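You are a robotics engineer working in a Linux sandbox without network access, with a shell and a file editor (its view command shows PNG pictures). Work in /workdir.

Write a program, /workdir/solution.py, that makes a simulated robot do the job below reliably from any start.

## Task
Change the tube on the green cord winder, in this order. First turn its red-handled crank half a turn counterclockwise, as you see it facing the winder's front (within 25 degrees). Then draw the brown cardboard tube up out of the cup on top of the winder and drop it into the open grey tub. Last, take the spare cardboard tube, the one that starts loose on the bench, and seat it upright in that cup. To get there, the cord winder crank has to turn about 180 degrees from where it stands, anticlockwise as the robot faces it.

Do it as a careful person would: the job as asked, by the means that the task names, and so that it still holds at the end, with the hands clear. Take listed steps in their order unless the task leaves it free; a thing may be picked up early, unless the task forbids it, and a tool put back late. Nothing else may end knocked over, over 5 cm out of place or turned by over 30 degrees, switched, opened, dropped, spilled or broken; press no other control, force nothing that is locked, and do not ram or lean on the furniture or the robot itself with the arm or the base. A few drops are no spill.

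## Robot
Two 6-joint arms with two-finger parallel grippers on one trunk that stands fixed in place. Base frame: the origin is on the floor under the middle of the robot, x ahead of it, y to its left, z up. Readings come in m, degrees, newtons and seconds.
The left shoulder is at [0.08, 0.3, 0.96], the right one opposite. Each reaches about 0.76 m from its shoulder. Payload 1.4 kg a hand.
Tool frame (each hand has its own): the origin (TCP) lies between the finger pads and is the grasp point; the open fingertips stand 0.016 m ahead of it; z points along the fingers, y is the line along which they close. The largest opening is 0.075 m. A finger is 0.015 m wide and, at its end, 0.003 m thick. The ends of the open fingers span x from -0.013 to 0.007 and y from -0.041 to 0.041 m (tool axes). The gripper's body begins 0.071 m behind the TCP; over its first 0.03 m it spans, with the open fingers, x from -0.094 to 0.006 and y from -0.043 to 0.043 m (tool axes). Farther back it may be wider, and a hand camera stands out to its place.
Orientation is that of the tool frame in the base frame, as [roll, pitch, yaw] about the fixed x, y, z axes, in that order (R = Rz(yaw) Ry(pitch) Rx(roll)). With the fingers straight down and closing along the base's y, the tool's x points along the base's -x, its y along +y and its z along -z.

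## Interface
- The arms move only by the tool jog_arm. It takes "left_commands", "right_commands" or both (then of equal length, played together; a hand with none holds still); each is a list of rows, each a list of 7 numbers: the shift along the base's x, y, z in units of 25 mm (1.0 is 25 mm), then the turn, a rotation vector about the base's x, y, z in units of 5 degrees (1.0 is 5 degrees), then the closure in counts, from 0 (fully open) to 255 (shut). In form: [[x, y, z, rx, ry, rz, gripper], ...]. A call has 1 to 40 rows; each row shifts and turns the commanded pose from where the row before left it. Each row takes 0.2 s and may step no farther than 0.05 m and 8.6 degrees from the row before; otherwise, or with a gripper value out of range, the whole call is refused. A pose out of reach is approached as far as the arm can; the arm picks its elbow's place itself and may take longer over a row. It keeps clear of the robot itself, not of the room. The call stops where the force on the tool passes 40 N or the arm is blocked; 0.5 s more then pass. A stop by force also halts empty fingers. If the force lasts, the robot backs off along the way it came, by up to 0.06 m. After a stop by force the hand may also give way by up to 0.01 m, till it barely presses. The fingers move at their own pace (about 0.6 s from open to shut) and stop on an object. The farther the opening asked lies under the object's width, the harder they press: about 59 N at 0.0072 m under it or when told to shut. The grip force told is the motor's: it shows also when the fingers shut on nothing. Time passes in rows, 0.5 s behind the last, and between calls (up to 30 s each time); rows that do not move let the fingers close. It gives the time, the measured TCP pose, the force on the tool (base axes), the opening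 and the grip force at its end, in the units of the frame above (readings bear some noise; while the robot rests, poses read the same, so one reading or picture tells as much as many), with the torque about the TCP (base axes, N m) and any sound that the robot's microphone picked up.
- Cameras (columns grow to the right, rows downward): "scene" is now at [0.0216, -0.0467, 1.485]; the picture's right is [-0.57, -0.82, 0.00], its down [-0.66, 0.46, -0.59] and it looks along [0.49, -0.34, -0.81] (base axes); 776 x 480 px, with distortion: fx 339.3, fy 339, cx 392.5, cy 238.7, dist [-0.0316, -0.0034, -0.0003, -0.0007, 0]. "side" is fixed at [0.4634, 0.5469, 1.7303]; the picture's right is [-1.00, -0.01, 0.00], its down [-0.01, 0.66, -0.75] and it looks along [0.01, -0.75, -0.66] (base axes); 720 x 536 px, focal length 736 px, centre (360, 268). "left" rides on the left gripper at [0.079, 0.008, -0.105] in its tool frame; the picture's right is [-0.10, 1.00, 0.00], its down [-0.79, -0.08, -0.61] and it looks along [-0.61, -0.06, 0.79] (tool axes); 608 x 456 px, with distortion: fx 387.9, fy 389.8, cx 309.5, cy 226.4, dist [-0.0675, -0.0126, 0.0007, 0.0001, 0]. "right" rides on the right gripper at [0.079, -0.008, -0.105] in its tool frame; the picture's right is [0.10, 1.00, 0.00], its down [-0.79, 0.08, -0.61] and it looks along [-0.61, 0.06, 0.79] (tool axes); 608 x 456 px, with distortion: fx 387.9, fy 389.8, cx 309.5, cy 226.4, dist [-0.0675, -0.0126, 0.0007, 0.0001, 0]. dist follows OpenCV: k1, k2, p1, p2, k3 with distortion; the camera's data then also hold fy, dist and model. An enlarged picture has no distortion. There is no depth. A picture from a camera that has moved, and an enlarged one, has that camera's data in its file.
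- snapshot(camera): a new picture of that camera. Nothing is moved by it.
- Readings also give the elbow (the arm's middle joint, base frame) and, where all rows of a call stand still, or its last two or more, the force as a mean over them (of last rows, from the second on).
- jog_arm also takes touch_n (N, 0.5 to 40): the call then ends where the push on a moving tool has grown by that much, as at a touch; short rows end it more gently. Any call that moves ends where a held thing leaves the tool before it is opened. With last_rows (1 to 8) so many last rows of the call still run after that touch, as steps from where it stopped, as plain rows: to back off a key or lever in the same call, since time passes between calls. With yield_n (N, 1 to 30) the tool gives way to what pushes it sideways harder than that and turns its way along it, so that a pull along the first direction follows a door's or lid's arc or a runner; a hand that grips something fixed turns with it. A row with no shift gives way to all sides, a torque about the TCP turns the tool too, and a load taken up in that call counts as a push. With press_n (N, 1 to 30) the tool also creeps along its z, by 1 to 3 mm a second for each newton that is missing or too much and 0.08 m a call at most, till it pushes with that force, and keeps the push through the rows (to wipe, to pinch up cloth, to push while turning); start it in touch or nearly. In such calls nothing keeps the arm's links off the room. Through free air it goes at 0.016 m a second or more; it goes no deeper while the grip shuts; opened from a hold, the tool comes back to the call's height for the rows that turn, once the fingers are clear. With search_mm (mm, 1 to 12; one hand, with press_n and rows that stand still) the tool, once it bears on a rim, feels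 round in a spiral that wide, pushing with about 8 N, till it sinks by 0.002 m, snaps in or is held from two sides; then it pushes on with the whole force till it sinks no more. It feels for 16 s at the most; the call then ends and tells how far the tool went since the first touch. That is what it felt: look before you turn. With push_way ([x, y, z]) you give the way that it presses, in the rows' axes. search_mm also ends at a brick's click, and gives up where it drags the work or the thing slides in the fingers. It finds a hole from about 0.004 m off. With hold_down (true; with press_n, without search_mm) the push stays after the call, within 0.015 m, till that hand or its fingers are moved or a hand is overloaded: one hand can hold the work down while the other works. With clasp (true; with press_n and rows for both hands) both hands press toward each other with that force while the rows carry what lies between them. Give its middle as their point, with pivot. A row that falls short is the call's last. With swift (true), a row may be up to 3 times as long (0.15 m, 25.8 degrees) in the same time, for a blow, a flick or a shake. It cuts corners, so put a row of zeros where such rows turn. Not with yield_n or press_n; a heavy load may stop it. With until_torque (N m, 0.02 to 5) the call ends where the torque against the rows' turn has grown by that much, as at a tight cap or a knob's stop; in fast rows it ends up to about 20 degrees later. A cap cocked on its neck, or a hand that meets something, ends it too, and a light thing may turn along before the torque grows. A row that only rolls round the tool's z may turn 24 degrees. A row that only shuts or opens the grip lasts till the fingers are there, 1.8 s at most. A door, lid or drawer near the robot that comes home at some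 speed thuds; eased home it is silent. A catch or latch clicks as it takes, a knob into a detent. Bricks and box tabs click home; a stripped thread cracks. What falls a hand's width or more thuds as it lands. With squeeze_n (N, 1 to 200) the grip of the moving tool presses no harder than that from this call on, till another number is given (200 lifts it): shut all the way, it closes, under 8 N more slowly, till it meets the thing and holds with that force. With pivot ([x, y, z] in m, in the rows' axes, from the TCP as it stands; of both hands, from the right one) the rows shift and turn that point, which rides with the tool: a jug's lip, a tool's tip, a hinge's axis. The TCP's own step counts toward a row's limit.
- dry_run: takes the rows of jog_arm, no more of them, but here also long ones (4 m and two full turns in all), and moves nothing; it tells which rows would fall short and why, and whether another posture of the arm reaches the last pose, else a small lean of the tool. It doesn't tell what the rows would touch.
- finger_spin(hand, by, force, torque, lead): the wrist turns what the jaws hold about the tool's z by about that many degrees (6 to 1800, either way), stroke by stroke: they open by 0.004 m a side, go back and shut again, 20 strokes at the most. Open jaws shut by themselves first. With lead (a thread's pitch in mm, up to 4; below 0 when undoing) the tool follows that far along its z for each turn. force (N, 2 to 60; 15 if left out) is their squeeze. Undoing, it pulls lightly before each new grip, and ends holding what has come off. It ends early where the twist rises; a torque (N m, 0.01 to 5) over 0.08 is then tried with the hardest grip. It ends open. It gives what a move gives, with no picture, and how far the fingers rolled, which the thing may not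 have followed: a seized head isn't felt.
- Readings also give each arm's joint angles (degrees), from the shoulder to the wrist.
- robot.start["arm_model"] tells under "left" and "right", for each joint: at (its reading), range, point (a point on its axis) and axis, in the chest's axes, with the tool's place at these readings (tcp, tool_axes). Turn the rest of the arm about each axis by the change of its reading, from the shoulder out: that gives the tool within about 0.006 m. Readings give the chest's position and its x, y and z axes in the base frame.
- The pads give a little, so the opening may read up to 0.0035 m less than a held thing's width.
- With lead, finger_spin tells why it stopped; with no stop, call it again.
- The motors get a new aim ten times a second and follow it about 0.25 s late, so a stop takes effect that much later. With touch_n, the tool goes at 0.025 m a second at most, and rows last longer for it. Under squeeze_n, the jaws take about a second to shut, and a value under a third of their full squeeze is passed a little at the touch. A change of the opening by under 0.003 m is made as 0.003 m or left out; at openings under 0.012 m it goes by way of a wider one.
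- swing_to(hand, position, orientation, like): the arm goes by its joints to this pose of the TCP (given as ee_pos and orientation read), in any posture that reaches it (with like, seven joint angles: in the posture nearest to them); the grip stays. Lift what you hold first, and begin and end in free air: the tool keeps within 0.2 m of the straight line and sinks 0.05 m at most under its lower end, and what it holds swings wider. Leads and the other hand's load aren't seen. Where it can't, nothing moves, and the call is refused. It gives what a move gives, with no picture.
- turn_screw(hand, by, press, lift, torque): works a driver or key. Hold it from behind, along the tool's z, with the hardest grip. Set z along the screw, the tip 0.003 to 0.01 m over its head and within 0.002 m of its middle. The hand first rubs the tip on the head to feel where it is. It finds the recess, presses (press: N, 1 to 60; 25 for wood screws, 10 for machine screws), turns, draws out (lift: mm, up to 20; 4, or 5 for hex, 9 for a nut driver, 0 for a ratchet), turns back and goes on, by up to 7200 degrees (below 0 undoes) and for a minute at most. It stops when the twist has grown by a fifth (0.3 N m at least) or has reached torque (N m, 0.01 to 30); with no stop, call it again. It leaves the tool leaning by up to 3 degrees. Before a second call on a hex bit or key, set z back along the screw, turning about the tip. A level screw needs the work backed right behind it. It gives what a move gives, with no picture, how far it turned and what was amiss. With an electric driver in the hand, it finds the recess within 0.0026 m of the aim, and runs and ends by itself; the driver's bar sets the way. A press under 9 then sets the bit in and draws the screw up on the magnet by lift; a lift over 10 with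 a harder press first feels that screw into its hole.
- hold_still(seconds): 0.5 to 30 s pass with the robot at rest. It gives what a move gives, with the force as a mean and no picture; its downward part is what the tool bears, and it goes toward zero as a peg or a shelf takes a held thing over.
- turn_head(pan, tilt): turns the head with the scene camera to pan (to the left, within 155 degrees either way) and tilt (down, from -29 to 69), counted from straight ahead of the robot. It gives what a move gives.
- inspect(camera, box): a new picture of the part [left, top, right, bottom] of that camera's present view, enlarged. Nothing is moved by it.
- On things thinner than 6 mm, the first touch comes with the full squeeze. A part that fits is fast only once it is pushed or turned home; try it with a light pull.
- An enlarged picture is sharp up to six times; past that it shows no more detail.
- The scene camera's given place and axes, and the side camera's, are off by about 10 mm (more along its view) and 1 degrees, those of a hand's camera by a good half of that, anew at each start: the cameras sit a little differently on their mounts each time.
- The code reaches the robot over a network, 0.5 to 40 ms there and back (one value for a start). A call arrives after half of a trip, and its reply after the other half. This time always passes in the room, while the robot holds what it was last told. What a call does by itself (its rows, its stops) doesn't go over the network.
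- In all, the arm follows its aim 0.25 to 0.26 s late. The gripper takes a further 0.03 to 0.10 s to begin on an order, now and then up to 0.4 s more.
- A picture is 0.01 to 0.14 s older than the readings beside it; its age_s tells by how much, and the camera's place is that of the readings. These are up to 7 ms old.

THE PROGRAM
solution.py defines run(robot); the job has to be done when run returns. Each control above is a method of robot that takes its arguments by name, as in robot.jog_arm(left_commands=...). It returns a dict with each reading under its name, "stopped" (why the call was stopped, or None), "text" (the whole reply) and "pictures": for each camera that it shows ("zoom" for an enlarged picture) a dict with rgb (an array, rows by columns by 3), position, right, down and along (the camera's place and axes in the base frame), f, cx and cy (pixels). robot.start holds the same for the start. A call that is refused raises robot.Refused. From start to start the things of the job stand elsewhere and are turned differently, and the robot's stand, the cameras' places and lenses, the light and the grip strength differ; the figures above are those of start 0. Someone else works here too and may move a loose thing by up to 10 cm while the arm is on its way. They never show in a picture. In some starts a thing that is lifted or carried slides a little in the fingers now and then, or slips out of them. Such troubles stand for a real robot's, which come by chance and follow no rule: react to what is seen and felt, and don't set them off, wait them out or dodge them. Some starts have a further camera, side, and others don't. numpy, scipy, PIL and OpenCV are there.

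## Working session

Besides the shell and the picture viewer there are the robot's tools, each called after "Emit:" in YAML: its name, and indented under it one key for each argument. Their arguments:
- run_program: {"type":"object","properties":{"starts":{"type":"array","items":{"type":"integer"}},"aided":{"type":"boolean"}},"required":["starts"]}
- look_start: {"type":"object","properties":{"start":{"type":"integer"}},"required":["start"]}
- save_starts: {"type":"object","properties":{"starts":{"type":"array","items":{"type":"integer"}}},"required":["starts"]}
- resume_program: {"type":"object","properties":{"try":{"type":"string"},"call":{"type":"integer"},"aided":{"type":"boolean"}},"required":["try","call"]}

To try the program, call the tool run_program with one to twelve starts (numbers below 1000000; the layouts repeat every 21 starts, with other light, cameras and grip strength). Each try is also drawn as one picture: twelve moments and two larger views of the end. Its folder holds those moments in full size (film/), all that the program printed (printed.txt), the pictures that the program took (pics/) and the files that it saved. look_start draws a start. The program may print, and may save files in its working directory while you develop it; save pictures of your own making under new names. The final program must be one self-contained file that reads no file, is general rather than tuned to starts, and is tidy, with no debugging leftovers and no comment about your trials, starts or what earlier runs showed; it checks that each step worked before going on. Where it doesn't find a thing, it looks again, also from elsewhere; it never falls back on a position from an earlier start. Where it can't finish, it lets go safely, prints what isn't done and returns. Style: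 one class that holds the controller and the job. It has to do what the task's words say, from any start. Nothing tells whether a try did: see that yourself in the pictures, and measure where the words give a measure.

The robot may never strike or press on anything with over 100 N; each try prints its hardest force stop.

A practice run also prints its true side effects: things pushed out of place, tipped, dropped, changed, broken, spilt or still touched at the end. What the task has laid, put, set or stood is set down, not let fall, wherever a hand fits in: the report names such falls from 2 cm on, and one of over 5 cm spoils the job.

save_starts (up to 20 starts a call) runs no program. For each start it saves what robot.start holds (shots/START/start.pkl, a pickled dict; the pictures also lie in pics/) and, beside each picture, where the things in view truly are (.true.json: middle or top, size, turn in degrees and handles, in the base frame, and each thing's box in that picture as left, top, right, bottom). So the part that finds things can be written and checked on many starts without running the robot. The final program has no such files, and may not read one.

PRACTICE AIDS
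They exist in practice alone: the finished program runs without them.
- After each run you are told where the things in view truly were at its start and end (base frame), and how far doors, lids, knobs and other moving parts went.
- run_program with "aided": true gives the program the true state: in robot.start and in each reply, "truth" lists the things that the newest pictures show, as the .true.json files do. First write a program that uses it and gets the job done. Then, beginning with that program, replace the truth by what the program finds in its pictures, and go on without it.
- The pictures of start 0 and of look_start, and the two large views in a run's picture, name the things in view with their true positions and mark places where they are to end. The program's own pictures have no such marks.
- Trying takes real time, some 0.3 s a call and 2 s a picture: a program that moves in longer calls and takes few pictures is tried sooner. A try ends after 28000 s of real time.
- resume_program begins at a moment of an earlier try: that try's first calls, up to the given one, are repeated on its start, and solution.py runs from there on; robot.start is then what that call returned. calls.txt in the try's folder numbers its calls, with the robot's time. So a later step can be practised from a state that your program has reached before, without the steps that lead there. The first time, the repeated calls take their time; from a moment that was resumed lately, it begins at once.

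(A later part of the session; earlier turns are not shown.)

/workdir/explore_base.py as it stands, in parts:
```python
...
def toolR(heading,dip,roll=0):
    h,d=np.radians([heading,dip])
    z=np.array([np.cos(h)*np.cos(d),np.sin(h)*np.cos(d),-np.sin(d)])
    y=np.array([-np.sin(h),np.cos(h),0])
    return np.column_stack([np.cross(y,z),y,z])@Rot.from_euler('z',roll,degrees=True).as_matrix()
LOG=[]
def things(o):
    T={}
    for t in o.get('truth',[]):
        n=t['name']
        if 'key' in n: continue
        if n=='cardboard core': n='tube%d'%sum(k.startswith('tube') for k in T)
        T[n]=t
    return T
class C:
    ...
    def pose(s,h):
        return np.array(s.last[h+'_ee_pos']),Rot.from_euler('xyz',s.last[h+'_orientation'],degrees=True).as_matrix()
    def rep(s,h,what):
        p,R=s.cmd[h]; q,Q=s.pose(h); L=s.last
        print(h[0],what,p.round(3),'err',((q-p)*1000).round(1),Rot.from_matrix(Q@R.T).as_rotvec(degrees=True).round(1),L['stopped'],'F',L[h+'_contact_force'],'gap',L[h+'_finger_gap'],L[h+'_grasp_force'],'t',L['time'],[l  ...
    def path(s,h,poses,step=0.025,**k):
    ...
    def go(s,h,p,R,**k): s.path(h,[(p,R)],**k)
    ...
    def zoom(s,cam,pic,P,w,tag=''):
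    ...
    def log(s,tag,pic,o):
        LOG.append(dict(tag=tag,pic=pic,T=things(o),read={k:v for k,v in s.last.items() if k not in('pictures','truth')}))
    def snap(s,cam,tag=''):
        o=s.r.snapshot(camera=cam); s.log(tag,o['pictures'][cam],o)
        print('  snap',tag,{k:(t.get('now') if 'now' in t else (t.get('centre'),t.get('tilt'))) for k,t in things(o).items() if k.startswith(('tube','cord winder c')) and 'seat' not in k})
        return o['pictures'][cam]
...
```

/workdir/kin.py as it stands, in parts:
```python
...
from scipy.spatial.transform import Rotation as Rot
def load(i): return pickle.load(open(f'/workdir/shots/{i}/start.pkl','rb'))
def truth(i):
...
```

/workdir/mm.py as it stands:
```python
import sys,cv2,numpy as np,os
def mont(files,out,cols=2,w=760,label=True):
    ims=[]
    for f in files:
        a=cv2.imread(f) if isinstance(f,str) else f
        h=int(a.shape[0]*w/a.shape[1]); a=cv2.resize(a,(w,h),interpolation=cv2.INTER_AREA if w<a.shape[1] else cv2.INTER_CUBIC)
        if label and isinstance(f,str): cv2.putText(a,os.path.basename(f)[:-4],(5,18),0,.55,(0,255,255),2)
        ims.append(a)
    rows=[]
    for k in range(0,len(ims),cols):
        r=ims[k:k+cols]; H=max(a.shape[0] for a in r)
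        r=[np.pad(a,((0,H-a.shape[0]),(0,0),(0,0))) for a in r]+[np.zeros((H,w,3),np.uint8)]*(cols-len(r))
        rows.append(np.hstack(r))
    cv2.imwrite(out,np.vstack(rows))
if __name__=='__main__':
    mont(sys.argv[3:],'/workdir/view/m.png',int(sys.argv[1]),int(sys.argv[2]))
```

View /workdir/view/m.png

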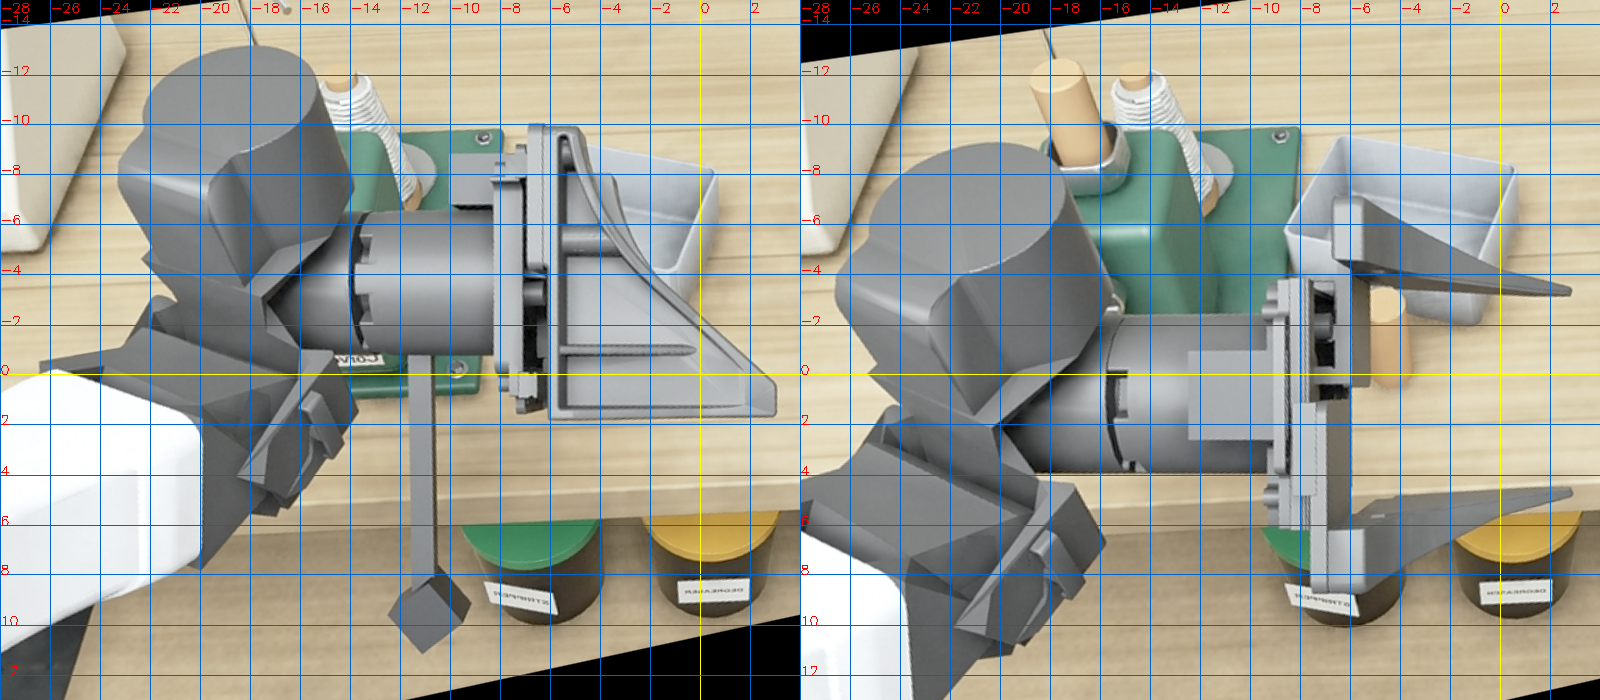

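```bash
cd /workdir; mkdir -p src; cat > src/a_head.py <<'E'
"""Change the tube on the cord winder: crank half a turn, old tube into the tub, spare into the cup.

The head camera maps the bench by fitting the outlines of simple solids to its pictures.  The hand
cameras guide the last centimetres to each grasp, and every move is planned against that map.
Lengths are in metres and angles in degrees.
"""
import itertools

import cv2
import numpy as np
from scipy.spatial.transform import Rotation

E
cat > src/c_geom.py <<'E'
# ---------------------------------------------------------------------------------------- geometry

def turn(vector):
    """Rotation matrix of a rotation vector."""
    return Rotation.from_rotvec(vector, degrees=True).as_matrix()


def turn_between(first, second):
    """Rotation vector that takes the first orientation to the second."""
    return Rotation.from_matrix(second @ first.T).as_rotvec(degrees=True)


def unit(vector):
    return np.asarray(vector, float) / np.linalg.norm(vector)


def swing(first, second):
    """Smallest rotation that takes one direction to another."""
    normal = np.cross(first, second)
    size = np.linalg.norm(normal)
    return turn(normal / max(size, 1e-9) * np.degrees(np.arctan2(size, first @ second)))


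def level(heading):
    """Horizontal unit vector."""
    return turn(UP * heading)[:, 0]


def bearing(vector):
    return np.degrees(np.arctan2(vector[1], vector[0]))


def tool_axes(heading, dip):
    """Fingers pointing along a heading and dipped below the horizontal, the camera under them."""
    return turn(UP * heading) @ turn([0, 90 + dip, 0])


def block(low, high):
    """Corners of a box."""
    return np.array(list(itertools.product(*zip(low, high))), float)


def prism(half_x, half_y, corner, levels):
    """Vertices of an upright solid with rounded corners; levels are pairs of height and inset."""
    angles = np.radians(np.arange(5, 360, 10))
    out = np.column_stack([np.cos(angles), np.sin(angles)])
    core = np.sign(out) * [half_x - corner, half_y - corner]
    return np.vstack([np.column_stack([core + out * (corner - inset), np.full(len(out), z)])
                      for z, inset in levels])


def rod(radius, length):
    """Vertices of a chamfered cylinder along z, about its middle."""
    end, edge = length / 2, 0.001
    return prism(radius, radius, radius, [(-end, edge), (edge - end, 0), (end - edge, 0), (end, edge)])


E
cat > src/d_vision.py <<'E'
# ------------------------------------------------------------------------------------------ vision

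def make_view(picture):
    """An undistorted picture with its pinhole camera and the colour measures used to find things."""
    lens = np.array([[picture["f"], 0, picture["cx"]],
                     [0, picture.get("fy", picture["f"]), picture["cy"]], [0, 0, 1]])
    rgb = np.asarray(picture["rgb"], np.float32)
    if "dist" in picture:
        rgb = cv2.undistort(rgb, lens, np.asarray(picture["dist"], float))
    axes = Rotation.from_matrix(np.column_stack([picture[k] for k in ("right", "down", "along")]))
    logs = np.log(cv2.GaussianBlur(rgb, (0, 0), 0.8) + 10)
    warm, yellow = logs[..., 0] - logs[..., 1], logs[..., 1] - logs[..., 2]
    return {"origin": np.array(picture["position"], float), "axes": axes.as_matrix(), "lens": lens,
            "rgb": rgb, "hidden": np.zeros(warm.shape, np.uint8), "warm": warm, "yellow": yellow,
            "red": np.clip(warm, 0.35, 1.0), "green": np.clip(-warm, 0.0, 0.5),
            "dark": -0.3 * logs.mean(axis=2)}


def project(view, points):
    seen = (np.atleast_2d(points) - view["origin"]) @ view["axes"] @ view["lens"].T
    return seen[:, :2] / np.maximum(seen[:, 2:], 0.005)


def sight_line(view, pixel):
    return unit(view["axes"] @ np.linalg.solve(view["lens"], [pixel[0], pixel[1], 1.0]))


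def at_height(view, pixel, z):
    """The point at a given height that a pixel shows."""
    line = sight_line(view, pixel)
    return view["origin"] + line * (z - view["origin"][2]) / line[2]


def pixels_per_metre(view, point):
    return view["lens"][0, 0] / max((point - view["origin"]) @ view["axes"][:, 2], 0.02)


def silhouette(view, *solids):
    """Mask of the pixels that convex solids cover."""
    mask = np.zeros(view["hidden"].shape, np.uint8)
    for solid in solids:
        hull = cv2.convexHull(np.clip(project(view, solid), -5000, 5000).astype(np.float32))
        cv2.fillConvexPoly(mask, np.round(hull * 8).astype(np.int32), 1, shift=3)
    return mask


def grown(mask, pixels):
    size = 2 * int(round(pixels)) + 1
    return cv2.dilate(mask, cv2.getStructuringElement(cv2.MORPH_ELLIPSE, (size, size)))


def trace_edges(view, solid, colour, reach, hidden):
    """Follow a convex solid's outline and find, across it, where its colour measure falls off.

    Gives the outline samples (as weights of the vertices), their normals, the edge points, and the
    number of samples that were in plain view.
    """
    pixels = project(view, solid)
    first = cv2.convexHull(pixels.astype(np.float32), returnPoints=False)[:, 0]
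    second = np.roll(first, -1)
    sides = pixels[second] - pixels[first]
    lengths = np.linalg.norm(sides, axis=1) + 1e-9
    ends = np.cumsum(lengths)
    along = (np.arange(150) + 0.5) / 150 * ends[-1]
    side = np.searchsorted(ends, along)
    share = 1 - (ends[side] - along) / lengths[side]
    weights = np.zeros((len(along), len(solid)))
    weights[np.arange(len(along)), first[side]] = 1 - share
    weights[np.arange(len(along)), second[side]] += share
    points = weights @ pixels
    normals = sides[side][:, ::-1] * [1, -1] / lengths[side, None]
    normals *= np.sign(np.sum(normals * (points - points.mean(axis=0))))

    offsets = np.arange(-reach - 4, reach + 5)
    grid = (points[:, None] + offsets[:, None] * normals[:, None]).astype(np.float32)
    covered = cv2.remap(hidden, grid, None, cv2.INTER_NEAREST, borderValue=1)
    in_view = covered[:, reach + 1:reach + 8].max(axis=1) == 0
    measure = cv2.remap(view[colour], grid, None, cv2.INTER_LINEAR, borderMode=cv2.BORDER_REPLICATE)
    rgb = cv2.remap(view["rgb"], grid, None, cv2.INTER_LINEAR, borderMode=cv2.BORDER_REPLICATE)
    fall = (measure[:, 1:-7] + measure[:, 2:-6] + measure[:, 3:-5]
            - measure[:, 5:-3] - measure[:, 6:-2] - measure[:, 7:-1]) / 3
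    fall[covered[:, 4:-4] > 0] = 0
    nearness = np.exp(-0.5 * (offsets[4:-4] / reach) ** 2)
    best = np.argmax(np.sqrt(np.maximum(fall, 0)) * nearness, axis=1)
    rows = np.arange(len(best))
    found = in_view & (fall[rows, best] > 0.035)

    # The edge lies where the colours of its two sides are mixed half and half.
    window = rgb[rows[:, None], best[:, None] + np.arange(9)]
    contrast = window[:, :2].mean(axis=1) - window[:, -2:].mean(axis=1)
    slope = np.maximum(np.einsum("nkc,nc->nk", window[:, :-1] - window[:, 1:], contrast), 0) ** 2 + 1e-9
    shift = offsets[best + 4] + slope @ np.arange(-3.5, 4) / slope.sum(axis=1)
    edges = points + shift[:, None] * normals
    return weights[found], normals[found], edges[found], int(in_view.sum())


def fit_outlines(model, guess, spread, reaches=(12, 8, 5, 3, 3)):
    """Adjust a model's numbers until the outlines of its solids lie on the pictures' edges.

    model(numbers) lists (view, vertices, colour measure, vertices of the solids in front).  Gives
    the numbers, the share of the visible outline that found its edge, and the visible share.
    """
    guess, spread = np.array(guess, float), np.array(spread, float)
    numbers = guess.copy()
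    for reach in reaches:
        traces = [trace_edges(view, solid, colour, reach, view["hidden"] | silhouette(view, *front))
                  for view, solid, colour, front in model(numbers)]

        def misses(trial, traces=traces):
            return np.concatenate([np.sum((weights @ project(part[0], part[1]) - edges) * normals, axis=1)
                                   for part, (weights, normals, edges, _) in zip(model(trial), traces)])

        miss = misses(numbers)
        slopes = np.column_stack([(misses(numbers + step) - miss) / 0.01 for step in np.diag(spread * 0.01)])
        known, change = (numbers - guess) / spread, np.zeros(len(guess))
        for scale in (reach, reach / 2, reach / 4, reach / 4):
            trust = 0.3 / (1 + ((miss + slopes @ change) / scale) ** 2) ** 2
            change = -np.linalg.solve(slopes.T * trust @ slopes + np.eye(len(guess)),
                                      slopes.T * trust @ miss + known)
        numbers += change * spread
    visible = sum(trace[3] for trace in traces)
    return numbers, np.sum(np.abs(misses(numbers)) < 1.5) / max(visible, 1), visible / (150 * len(traces))


E
cat > src/b_const.py <<'E'
UP = np.array([0.0, 0.0, 1.0])
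E
cat > dev.py <<'E'
import pickle, json, glob, os, sys
for _f in ['a_head','b_const','c_geom','d_vision']:
    exec(open(f'/workdir/src/{_f}.py').read())
from mm import mont
def filepic(f):
    d=json.load(open(f+'.json')); d['rgb']=cv2.imread(f+'.png')[...,::-1].copy(); return d
def draw(view,solids,img=None,col=(0,0,255),k=1):
    if img is None: img=cv2.resize(np.clip(view['rgb'],0,255).astype(np.uint8)[...,::-1],None,fx=k,fy=k,interpolation=cv2.INTER_CUBIC)
    for s in solids:
        h=cv2.convexHull(((project(view,s)+.5)*k-.5).astype(np.float32))
        cv2.polylines(img,[np.round(h*16).astype(np.int32)],True,col,1,cv2.LINE_AA,4)
    return img
E
cat > t4.py <<'E'
from dev import *
L={e['tag']:e for e in pickle.load(open('runs/004_start0/log.pkl','rb'))}
pics=[filepic('runs/003_start0/pics/'+n) for n in ('005_zoom','007_zoom','011_right')]+[L['winder_zoom']['pic'],L['survey_zoom']['pic'],L['winder60']['pic'],L['handle_far']['pic']]
V=[make_view(p) for p in pics]
tops=[(370,123),(334,100),(288,291),None,None,None,None]
O=np.array([.59,-.25,.86])
names='px0 px1 py pz bx by bz br h0 h1 hr tr'.split()
d0=np.array([-.06,.21,.0875,.012,.05,.045,.15,.012,-.13,-.07,.011,.0149])
def parts(d):
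    px0,px1,py,pz,bx,by,bz,br,h0,h1,hr,tr=d
    plate=prism((px1-px0)/2,py,.003,[(0,.001),(.002,0),(pz-.002,0),(pz,.002)])+[(px0+px1)/2,0,0]
    body=prism(bx,by,br,[(.02,0)]+[(bz-br+br*np.sin(a),br*(1-np.cos(a))) for a in np.radians([0,30,60,85])])
    handle=rod(hr,h1-h0)[:,[2,1,0]]+[(h0+h1)/2,0,.167]
    tube=rod(tr,.07)+[0,0,.191]; cup=prism(.0235,.0235,.012,[(.15,0),(.179,0)])
    cone=rod(.04,.125)+[.126,0,.075]; spare=rod(tr,.07)+[-.042,.166,.035]
    arm=block([-.072,-.012,.06],[-.06,.012,.18])
    return [p+O for p in (plate,body,handle,tube,cup,cone,spare,arm)]
def moved(v,x):
    w=dict(v); R=turn(x[3:6]); c=O+[0,0,.1]; w['origin']=c+R@(v['origin']-c)+x[:3]; w['axes']=R@v['axes']; return w
def items(w,d):
    plate,body,handle,tube,cup,cone,spare,arm=parts(d)
    return [(w,plate,'green',[body,handle,cone,cup,arm]),(w,body,'green',[plate,handle,cup,arm]),(w,handle,'red',[]),(w,tube,'warm',[cup,handle]),(w,spare,'warm',[])]
X=[]
for v in V:
    x=np.zeros(6)
    # coarse start from the red blob
    m=(v['warm']>.75); ys,xs=np.nonzero(m); n,lab,st,ce=cv2.connectedComponentsWithStats(m.astype(np.uint8))
    H=O+[-.1,0,.167]; u=project(v,H)[0]; k=1+np.argmin(np.linalg.norm(ce[1:]-u,axis=1)+1000*(st[1:,4]<100))
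    l=sight_line(v,ce[k]); x[:3]=H-(v['origin']+l*((H-v['origin'])@l))
    x,q,vis=fit_outlines(lambda x: items(moved(v,x),d0),x,[.02]*3+[3]*3,(20,12,8,5,3,3)); X.append(x); print(x.round(4),q,vis)
def model(z): return sum([items(moved(v,z[12+6*i:18+6*i]),z[:12]) for i,v in enumerate(V)],[])
z,q,vis=fit_outlines(model,np.r_[d0,np.ravel(X)],[.005]*12+([.02]*3+[3]*3)*len(V),(6,4,3,3))
print(dict(zip(names,z[:12].round(4).tolist())),q,vis); print(z[12:].reshape(-1,6).round(4))
ims=[draw(moved(v,z[12+6*i:18+6*i]),[parts(z[:12])[k] for k in (0,1,2,3,4,6)]) for i,v in enumerate(V)]
mont([ims[k] for k in (1,3,5,6)],'view/m.png',2,760)
E
time python3 t4.py
```

```text
[-0.0031 -0.0219  0.0073 -1.124  -0.6939 -1.3614] 0.7404426559356136 0.6626666666666666
[-0.0066  0.0034 -0.006  -0.896  -0.1926 -0.5338] 0.6956521739130435 0.5213333333333333
[-0.004   0.0046  0.0168  1.5525 -2.7474 -1.0493] 0.85451197053407 0.724
[-0.0034 -0.0219  0.0072 -1.1697 -0.6647 -1.2917] 0.6776470588235294 0.5666666666666667
[-0.0038 -0.0218  0.0074 -1.2232 -0.6445 -1.3484] 0.7686116700201208 0.6626666666666666
[-0.0029  0.006   0.0162  1.6519 -2.5545 -0.7668] 0.867513611615245 0.7346666666666667
[-0.0102  0.0052  0.0141  1.5894 -2.2408 -0.2286] 0.9102902374670184 0.5053333333333333
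{'px0': -0.0581, 'px1': 0.2114, 'py': 0.0894, 'pz': 0.0116, 'bx': 0.05, 'by': 0.0445, 'bz': 0.1503, 'br': 0.0127, 'h0': -0.1276, 'h1': -0.0682, 'hr': 0.0108, 'tr': 0.0149} 0.8797680805614891 0.6241904761904762
[[-6.0000e-04 -2.1700e-02  6.4000e-03 -1.1689e+00 -7.1380e-01 -9.3310e-01]
 [-5.1000e-03  1.5000e-03 -9.3000e-03  4.6510e-01 -5.2590e-01 -8.3600e-02]
 [-1.9000e-03  5.1000e-03  1.6400e-02  1.6428e+00 -2.4910e+00 -7.5740e-01]
 [-9.0000e-04 -2.1600e-02  6.3000e-03 -1.2165e+00 -6.7760e-01 -8.5980e-01]
 [-1.0000e-03 -2.1800e-02  6.1000e-03 -1.2236e+00 -6.7530e-01 -9.0670e-01]
 [-2.6000e-03  6.0000e-03  1.7200e-02  1.5296e+00 -2.5634e+00 -5.3590e-01]
 [-8.9000e-03  5.6000e-03  1.4000e-02  1.7495e+00 -2.3167e+00 -3.6500e-02]]
real	0m3.195s
user	0m3.226s
sys	0m0.338s
```

View /workdir/view/m.png

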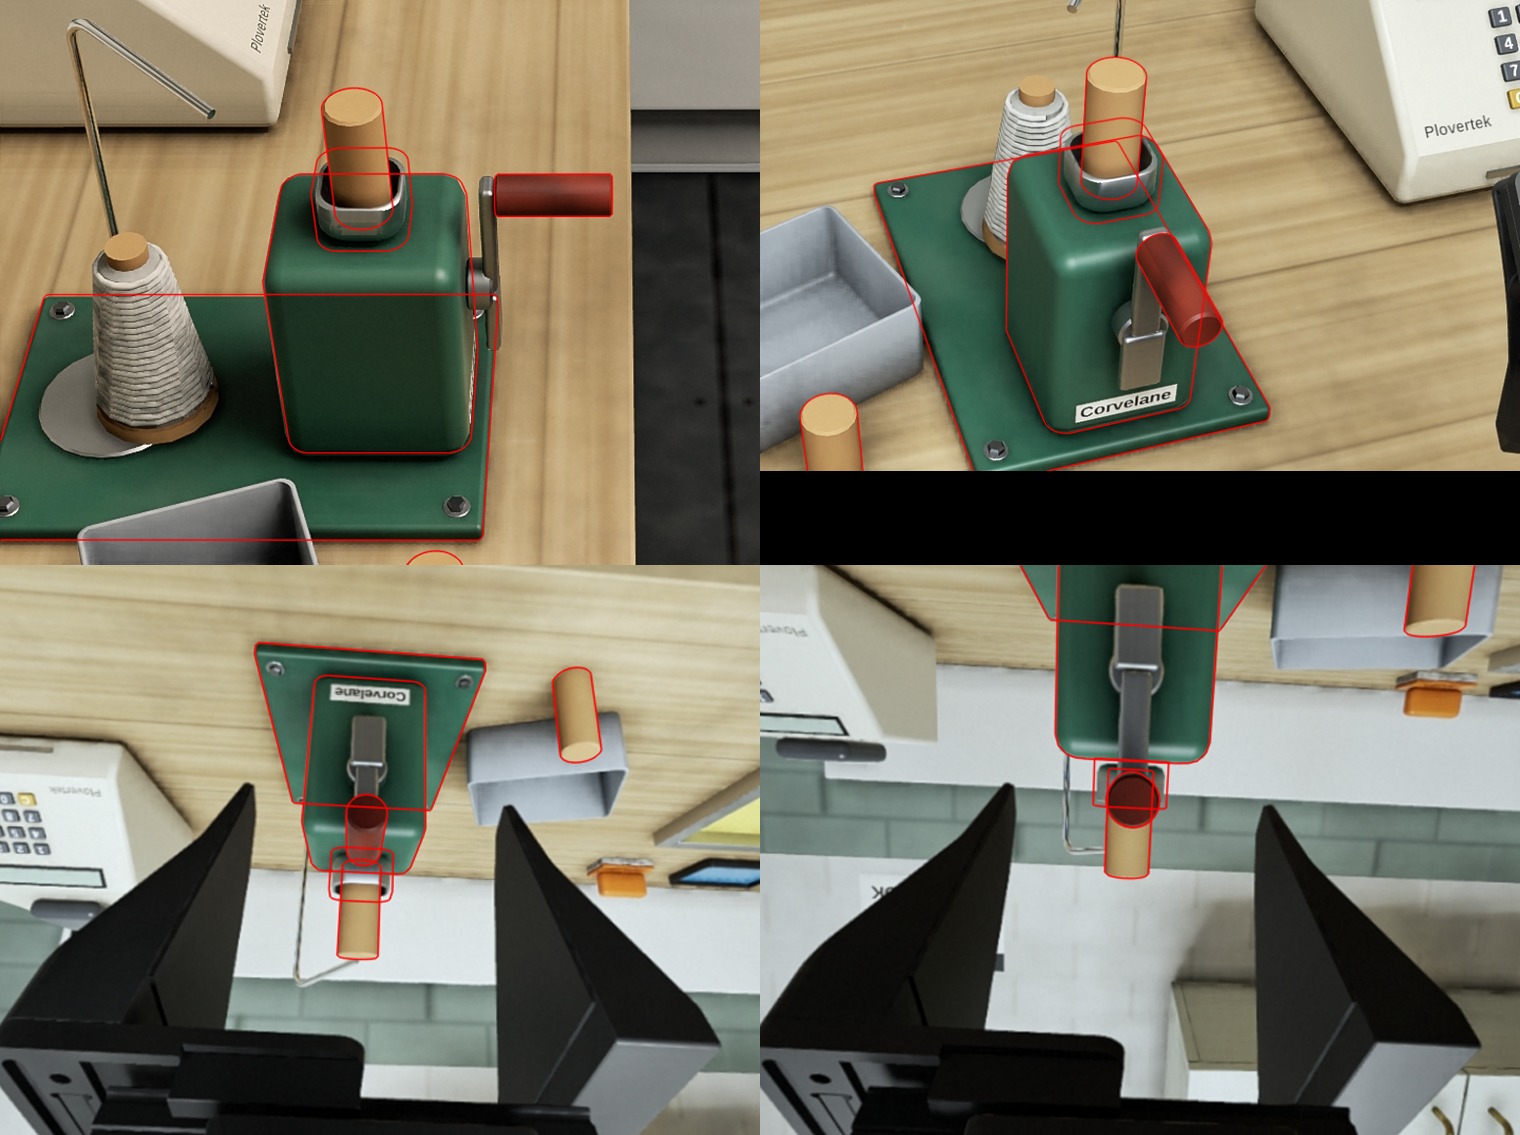

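```bash
cd /workdir; cat > t5.py <<'E'
from dev import *
L=pickle.load(open('runs/005_start0/log.pkl','rb'))
D=[]
def tv(pic,read,h):
    v=make_view(pic); p=np.array(read[h+'_ee_pos']); R=Rotation.from_euler('xyz',read[h+'_orientation'],degrees=True).as_matrix()
    v['origin']=(v['origin']-p)@R; v['axes']=R.T@v['axes']; return v
for e in L:
    if e['tag'] in('f0','f100','f200'): D.append(('r0',tv(e['pic'],e['read'],'right'),e['read']['right_finger_gap']))
D=D[:3]
for i in range(1,21):
    s=pickle.load(open(f'shots/{i}/start.pkl','rb'))
    for h in('left','right'): D.append((h[0]+str(i),tv(s['pictures'][h],s,h),s[h+'_finger_gap']))
print(D[0][1]['origin'],D[3][1]['origin'],D[4][1]['origin'])
keys=sorted(set(d[0] for d in D))
names='xl zt xt w0 w1 xu yi0 yi1'.split()
d0=np.array([.007,.016,-.005,.003,.017,-.044,0,0])
def finger(d,gap,s):
    xl,zt,xt,w0,w1,xu,y0,y1=d; h=gap/2
    return np.array([[xl,h+y0,zt],[xl,h+w0,zt],[xt,h+y0,zt],[xt,h+w0,zt],[xl,h+y0,-.03],[xl,h+w1,-.03],[xu,h+y1,-.03],[xu,h+y1+.005,-.03]])*[1,s,1]
cut=block([-.07,-.08,-.05],[.009,.08,-.018])
def items(v,gap,d,x):
    w=dict(v); w['origin']=v['origin']+x[:3]; w['axes']=turn(x[3:])@v['axes']
    return [(w,finger(d,gap,s),'dark',[cut]) for s in(-1,1)]
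d=d0
sp=[.005]*3+[.6]*3
for it in range(2):
    X={}
    for k in keys:
        X[k],q,vis=fit_outlines(lambda x: sum([items(v,g,d,x) for kk,v,g in D if kk==k],[]),np.zeros(6),sp,(30,16,8,5,3,3))
        if it: print(k,(X[k][:3]*1000).round(1),X[k][3:].round(1),round(q,2),end=' | ')
    good=keys
    # joint refinement of the shape with every camera's own offset
    J=[];r=[];A=np.zeros((8+6*len(keys),)*2);b=np.zeros(len(A)); S=np.array([.0005,.0005,.003,.001,.004,.01,.0003,.002])
    for kk,v,g in D:
        j=keys.index(kk); x=X[kk]; z=np.r_[d,x]; s=np.r_[S,sp]
        tr=[trace_edges(w,so,c,3,silhouette(w,*f)) for w,so,c,f in items(v,g,d,x)]
        f=lambda z: np.concatenate([np.sum((t[0]@project(p[0],p[1])-t[2])*t[1],1) for p,t in zip(items(v,g,z[:8],z[8:]),tr)])
        m=f(z); Jm=np.column_stack([(f(z+e)-m)/.01 for e in np.diag(s*.01)]); w=.3/(1+(m/1.5)**2)**2
        idx=np.r_[np.arange(8),8+6*j+np.arange(6)]
        A[np.ix_(idx,idx)]+=Jm.T*w@Jm; b[idx]+=Jm.T*w@m
    kn=np.r_[(d-d0)/S,np.ravel([X[k]/sp for k in keys])]
    ch=-np.linalg.solve(A+np.eye(len(A)),b+kn); d=d+ch[:8]*S
    print('\n',dict(zip(names,d.round(4).tolist())))
A=np.array([X[k] for k in keys]); print(A.mean(0).round(4),A.std(0).round(4))
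ims=[]
for kk,v,g in D[:6]:
    it=items(v,g,d,X[kk]); ims.append(draw(it[0][0],[p[1] for p in it],k=2)[260:640,250:970])
mont(ims,'view/m.png',2,720)
E
time python3 t5.py
```

```text
[ 0.07915931 -0.00814057 -0.10434048] [ 0.07972484  0.00776017 -0.10504337] [ 0.079956   -0.00700877 -0.10505149]

 {'xl': 0.0063, 'zt': 0.0155, 'xt': -0.0048, 'w0': 0.0027, 'w1': 0.0158, 'xu': -0.05, 'yi0': -0.0, 'yi1': 0.0012}
l1 [-1.7 -2.1 -1.9] [ 0.1 -0.1  0.1] 0.63 | l10 [-3.3 -2.9  5.9] [ 0.3 -0.  -0.2] 0.59 | l11 [ 6.4  2.5 -1. ] [-0.1  0.1  0. ] 0.57 | l12 [3.5 5.8 8.8] [ 0.   0.3 -0.3] 0.47 | l13 [0.1 3.9 4.4] [ 0.   0.1 -0.2] 0.6 | l14 [ 5.4  5.5 -1.3] [-0.   0.1 -0.1] 0.53 | l15 [10.2 11.7  0.6] [-0.5  0.3 -0.1] 0.46 | l16 [-4.  -1.2  4.9] [ 0.2 -0.1 -0.2] 0.62 | l17 [ 7.1  5.4 -4.2] [ 0.   0.  -0.2] 0.65 | l18 [-0.9 -0.1  4.9] [ 0.  -0.  -0.1] 0.71 | l19 [ 0.1  0.3 -4.8] [ 0.2 -0.1 -0.3] 0.49 | l2 [ 2.   3.1 -0.2] [-0.1  0.   0. ] 0.32 | l20 [ 9.3  0.1 -6.4] [0.1 0.1 0. ] 0.61 | l3 [-1.5  2.   4.4] [ 0.  -0.  -0.1] 0.58 | l4 [-1.5 -0.   5.6] [-0.3  0.1  0.4] 0.43 | l5 [2.9 2.7 3.7] [-0.   0.1 -0.1] 0.6 | l6 [ 0.6 -2.3  0.3] [ 0.3  0.  -0.2] 0.64 | l7 [ 6.6  1.4 -0.1] [ 0.1  0.1 -0.1] 0.64 | l8 [ 6.8 -0.  -4.1] [ 0.1  0.1 -0. ] 0.6 | l9 [8.6 2.  4. ] [ 0.1  0.3 -0.2] 0.62 | r0 [ 5.1  2.7 -2.7] [-0.4 -0.1  0.3] 0.67 | r1 [-1.3  2.8 -2.2] [-0.3 -0.1  0.2] 0.46 | r10 [ 0.4  0.6 -0.6] [-0.1 -0.1 -0. ] 0.72 | r11 [ 1.5  3.5 -4.1] [-0.6  0.1  0.4] 0.46 | r12 [-7.5 -2.9 19.9] [-0.1  0.2  0.4] 0.3 | r13 [-0.2  2.1  4.2] [-0.1  0.  -0.1] 0.3 | r14 [ 4.7 -3.6 -2.6] [-0.1  0.   0.1] 0.68 | r15 [-0.  -4.7  6. ] [-0.1  0.1  0.2] 0.63 | r16 [  5.2  -3.  -10.3] [-0.  -0.1  0.1] 0.6 | r17 [ 1.3  0.1 -3.5] [-0.  -0.1  0. ] 0.73 | r18 [12.6 -0.4 -5.7] [-0.1  0.2  0.1] 0.48 | r19 [2.5 1.4 1.3] [-0.2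  0.1  0.1] 0.45 | r2 [-2.5  0.4  8.1] [ 0.   0.1 -0.1] 0.55 | r20 [-7.   1.  15.6] [ 0.   0.1 -0. ] 0.33 | r3 [ 2.2 -1.2  8.6] [-0.   0.1  0. ] 0.64 | r4 [0.6 0.3 1.8] [-0.1  0.  -0. ] 0.6 | r5 [7.6 2.6 0.3] [-0.1  0.1 -0. ] 0.73 | r6 [-1.9  4.2 -3.3] [-0.3 -0.1  0.1] 0.53 | r7 [ 3.5 -1.8  0.2] [-0.1  0.   0.1] 0.61 | r8 [-3.1  2.6  7.5] [ 0.   0.  -0.2] 0.57 | r9 [  4.6  -0.7 -13.9] [-0.1 -0.2  0. ] 0.55 | 
 {'xl': 0.0063, 'zt': 0.0156, 'xt': -0.0042, 'w0': 0.0027, 'w1': 0.0143, 'xu': -0.0488, 'yi0': -0.0, 'yi1': 0.0008}
[ 0.0021  0.0011  0.0012 -0.0504  0.0424 -0.0005] [0.0045 0.003  0.0062 0.1869 0.1158 0.1738]
real	0m4.170s
user	0m3.500s
sys	0m1.016s
```

View /workdir/view/m.png

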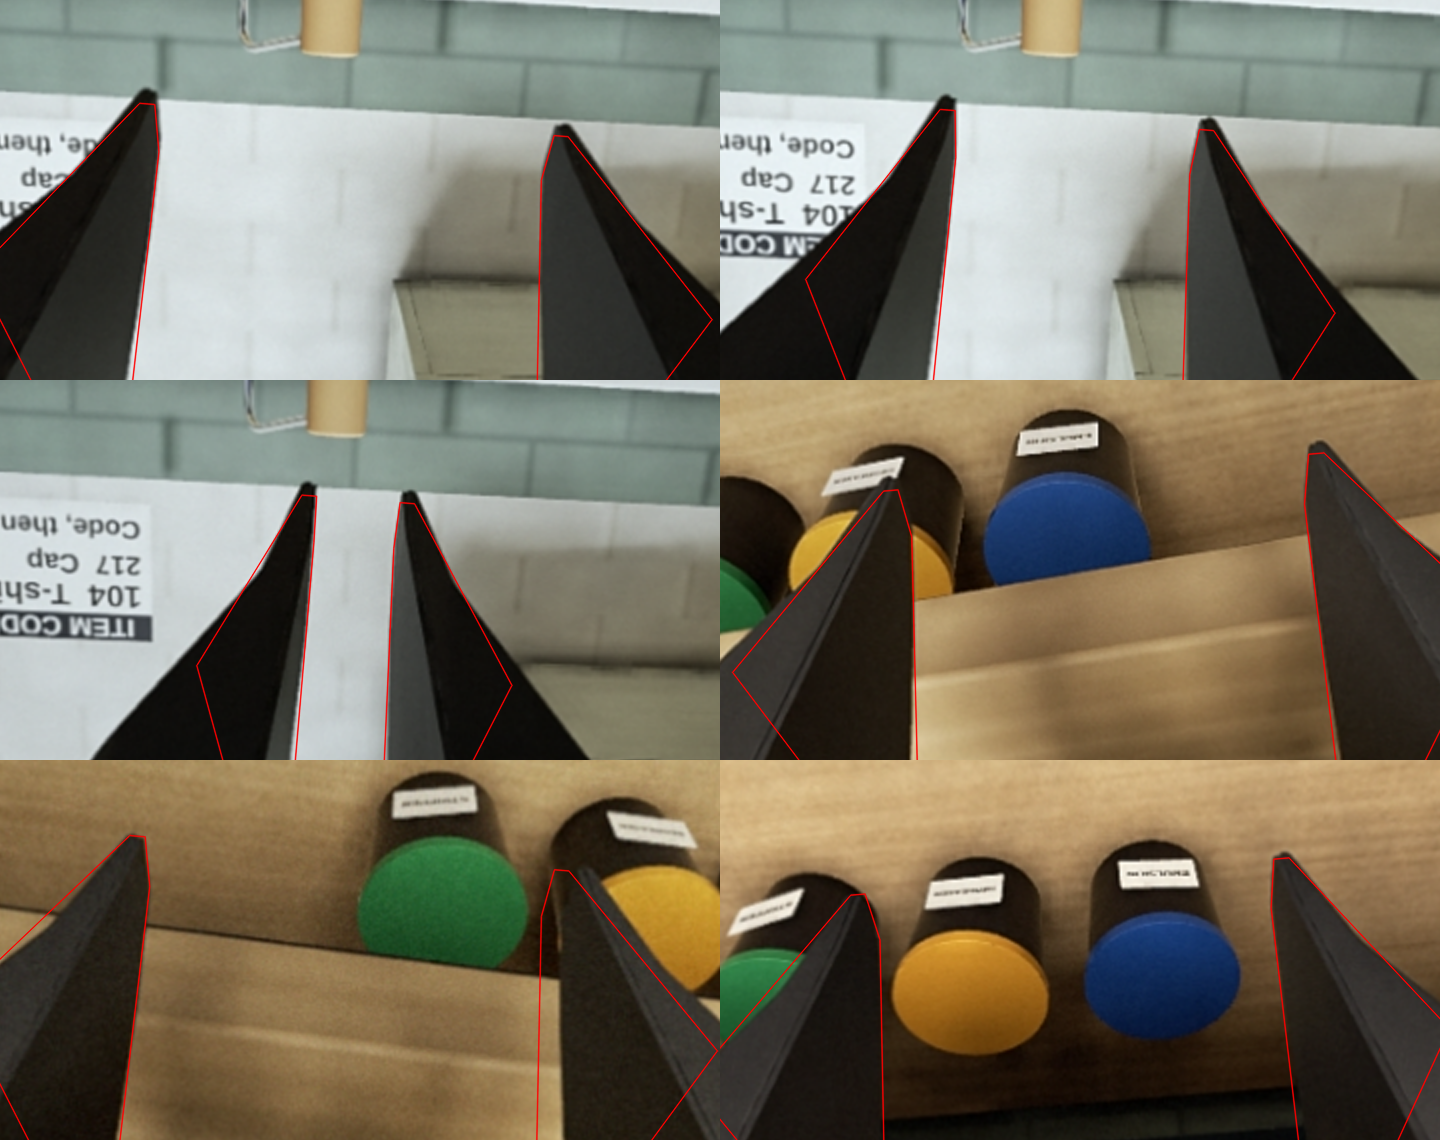

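```bash
cd /workdir; cat explore_base.py > solution.py; cat >> solution.py <<'E'
def run(robot):
    import io, contextlib
    try:
        with contextlib.redirect_stdout(io.StringIO()): job(robot)
    finally: pickle.dump(LOG,open('log.pkl','wb'))
def job(robot):
    c=C(robot); T=things(robot.start); r='right'
    cup=np.array(T['cord winder cup seat']['top'])
    spare=[np.array(t['centre']) for k,t in T.items() if k.startswith('tube') and t['centre'][2]<1][0]
    c.path('left',[([0.32,0.32,0.90],toolR(0,90)),([0.30,0.40,1.08],toolR(0,25))])
    c.path(r,[([0.32,-0.32,0.90],toolR(0,90)),([0.30,-0.42,1.08],toolR(0,25))])
    robot.turn_head(pan=-5,tilt=45)
    c.snap('left','cal_left'); c.snap(r,'cal_right')
    pic=c.snap('scene','survey')
    c.zoom('scene',pic,cup+[0.03,0.12,-.12],0.26,'survey_zoom')
    c.zoom('scene',pic,cup+[0.03,0,-.07],0.16,'winder_zoom')
    piv=cup+[-.10,0,-.05]
    c.go(r,piv+[-.09,0,.062],toolR(0,25)); c.snap(r,'handle_far')
    c.zoom('scene',pic,cup+[0.03,0.12,-.12],0.26,'survey_zoom2')
    hd=np.degrees(np.arctan2(cup[1]+.3,cup[0]-.06)); R=toolR(hd,24); f=np.array([np.cos(np.radians(hd)),np.sin(np.radians(hd)),0])
    c.path(r,[(piv+[-.09,0,.17],R),(cup-.055*f+[0,0,.095],R)]); c.snap(r,'old_far')
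    R2=toolR(0,30); s=spare+[-.07,0,.04]
    if spare[1]-cup[1]>.095:
        c.path(r,[(piv+[-.09,0,.15],R),(s*[1,1,0]+[0,0,1.1],R2),(s+[0,0,.02],R2)]); c.snap(r,'spare_far')
        c.zoom('scene',pic,cup+[0.03,0.12,-.12],0.26,'survey_zoom3')
E
```

```text
(no output)
```

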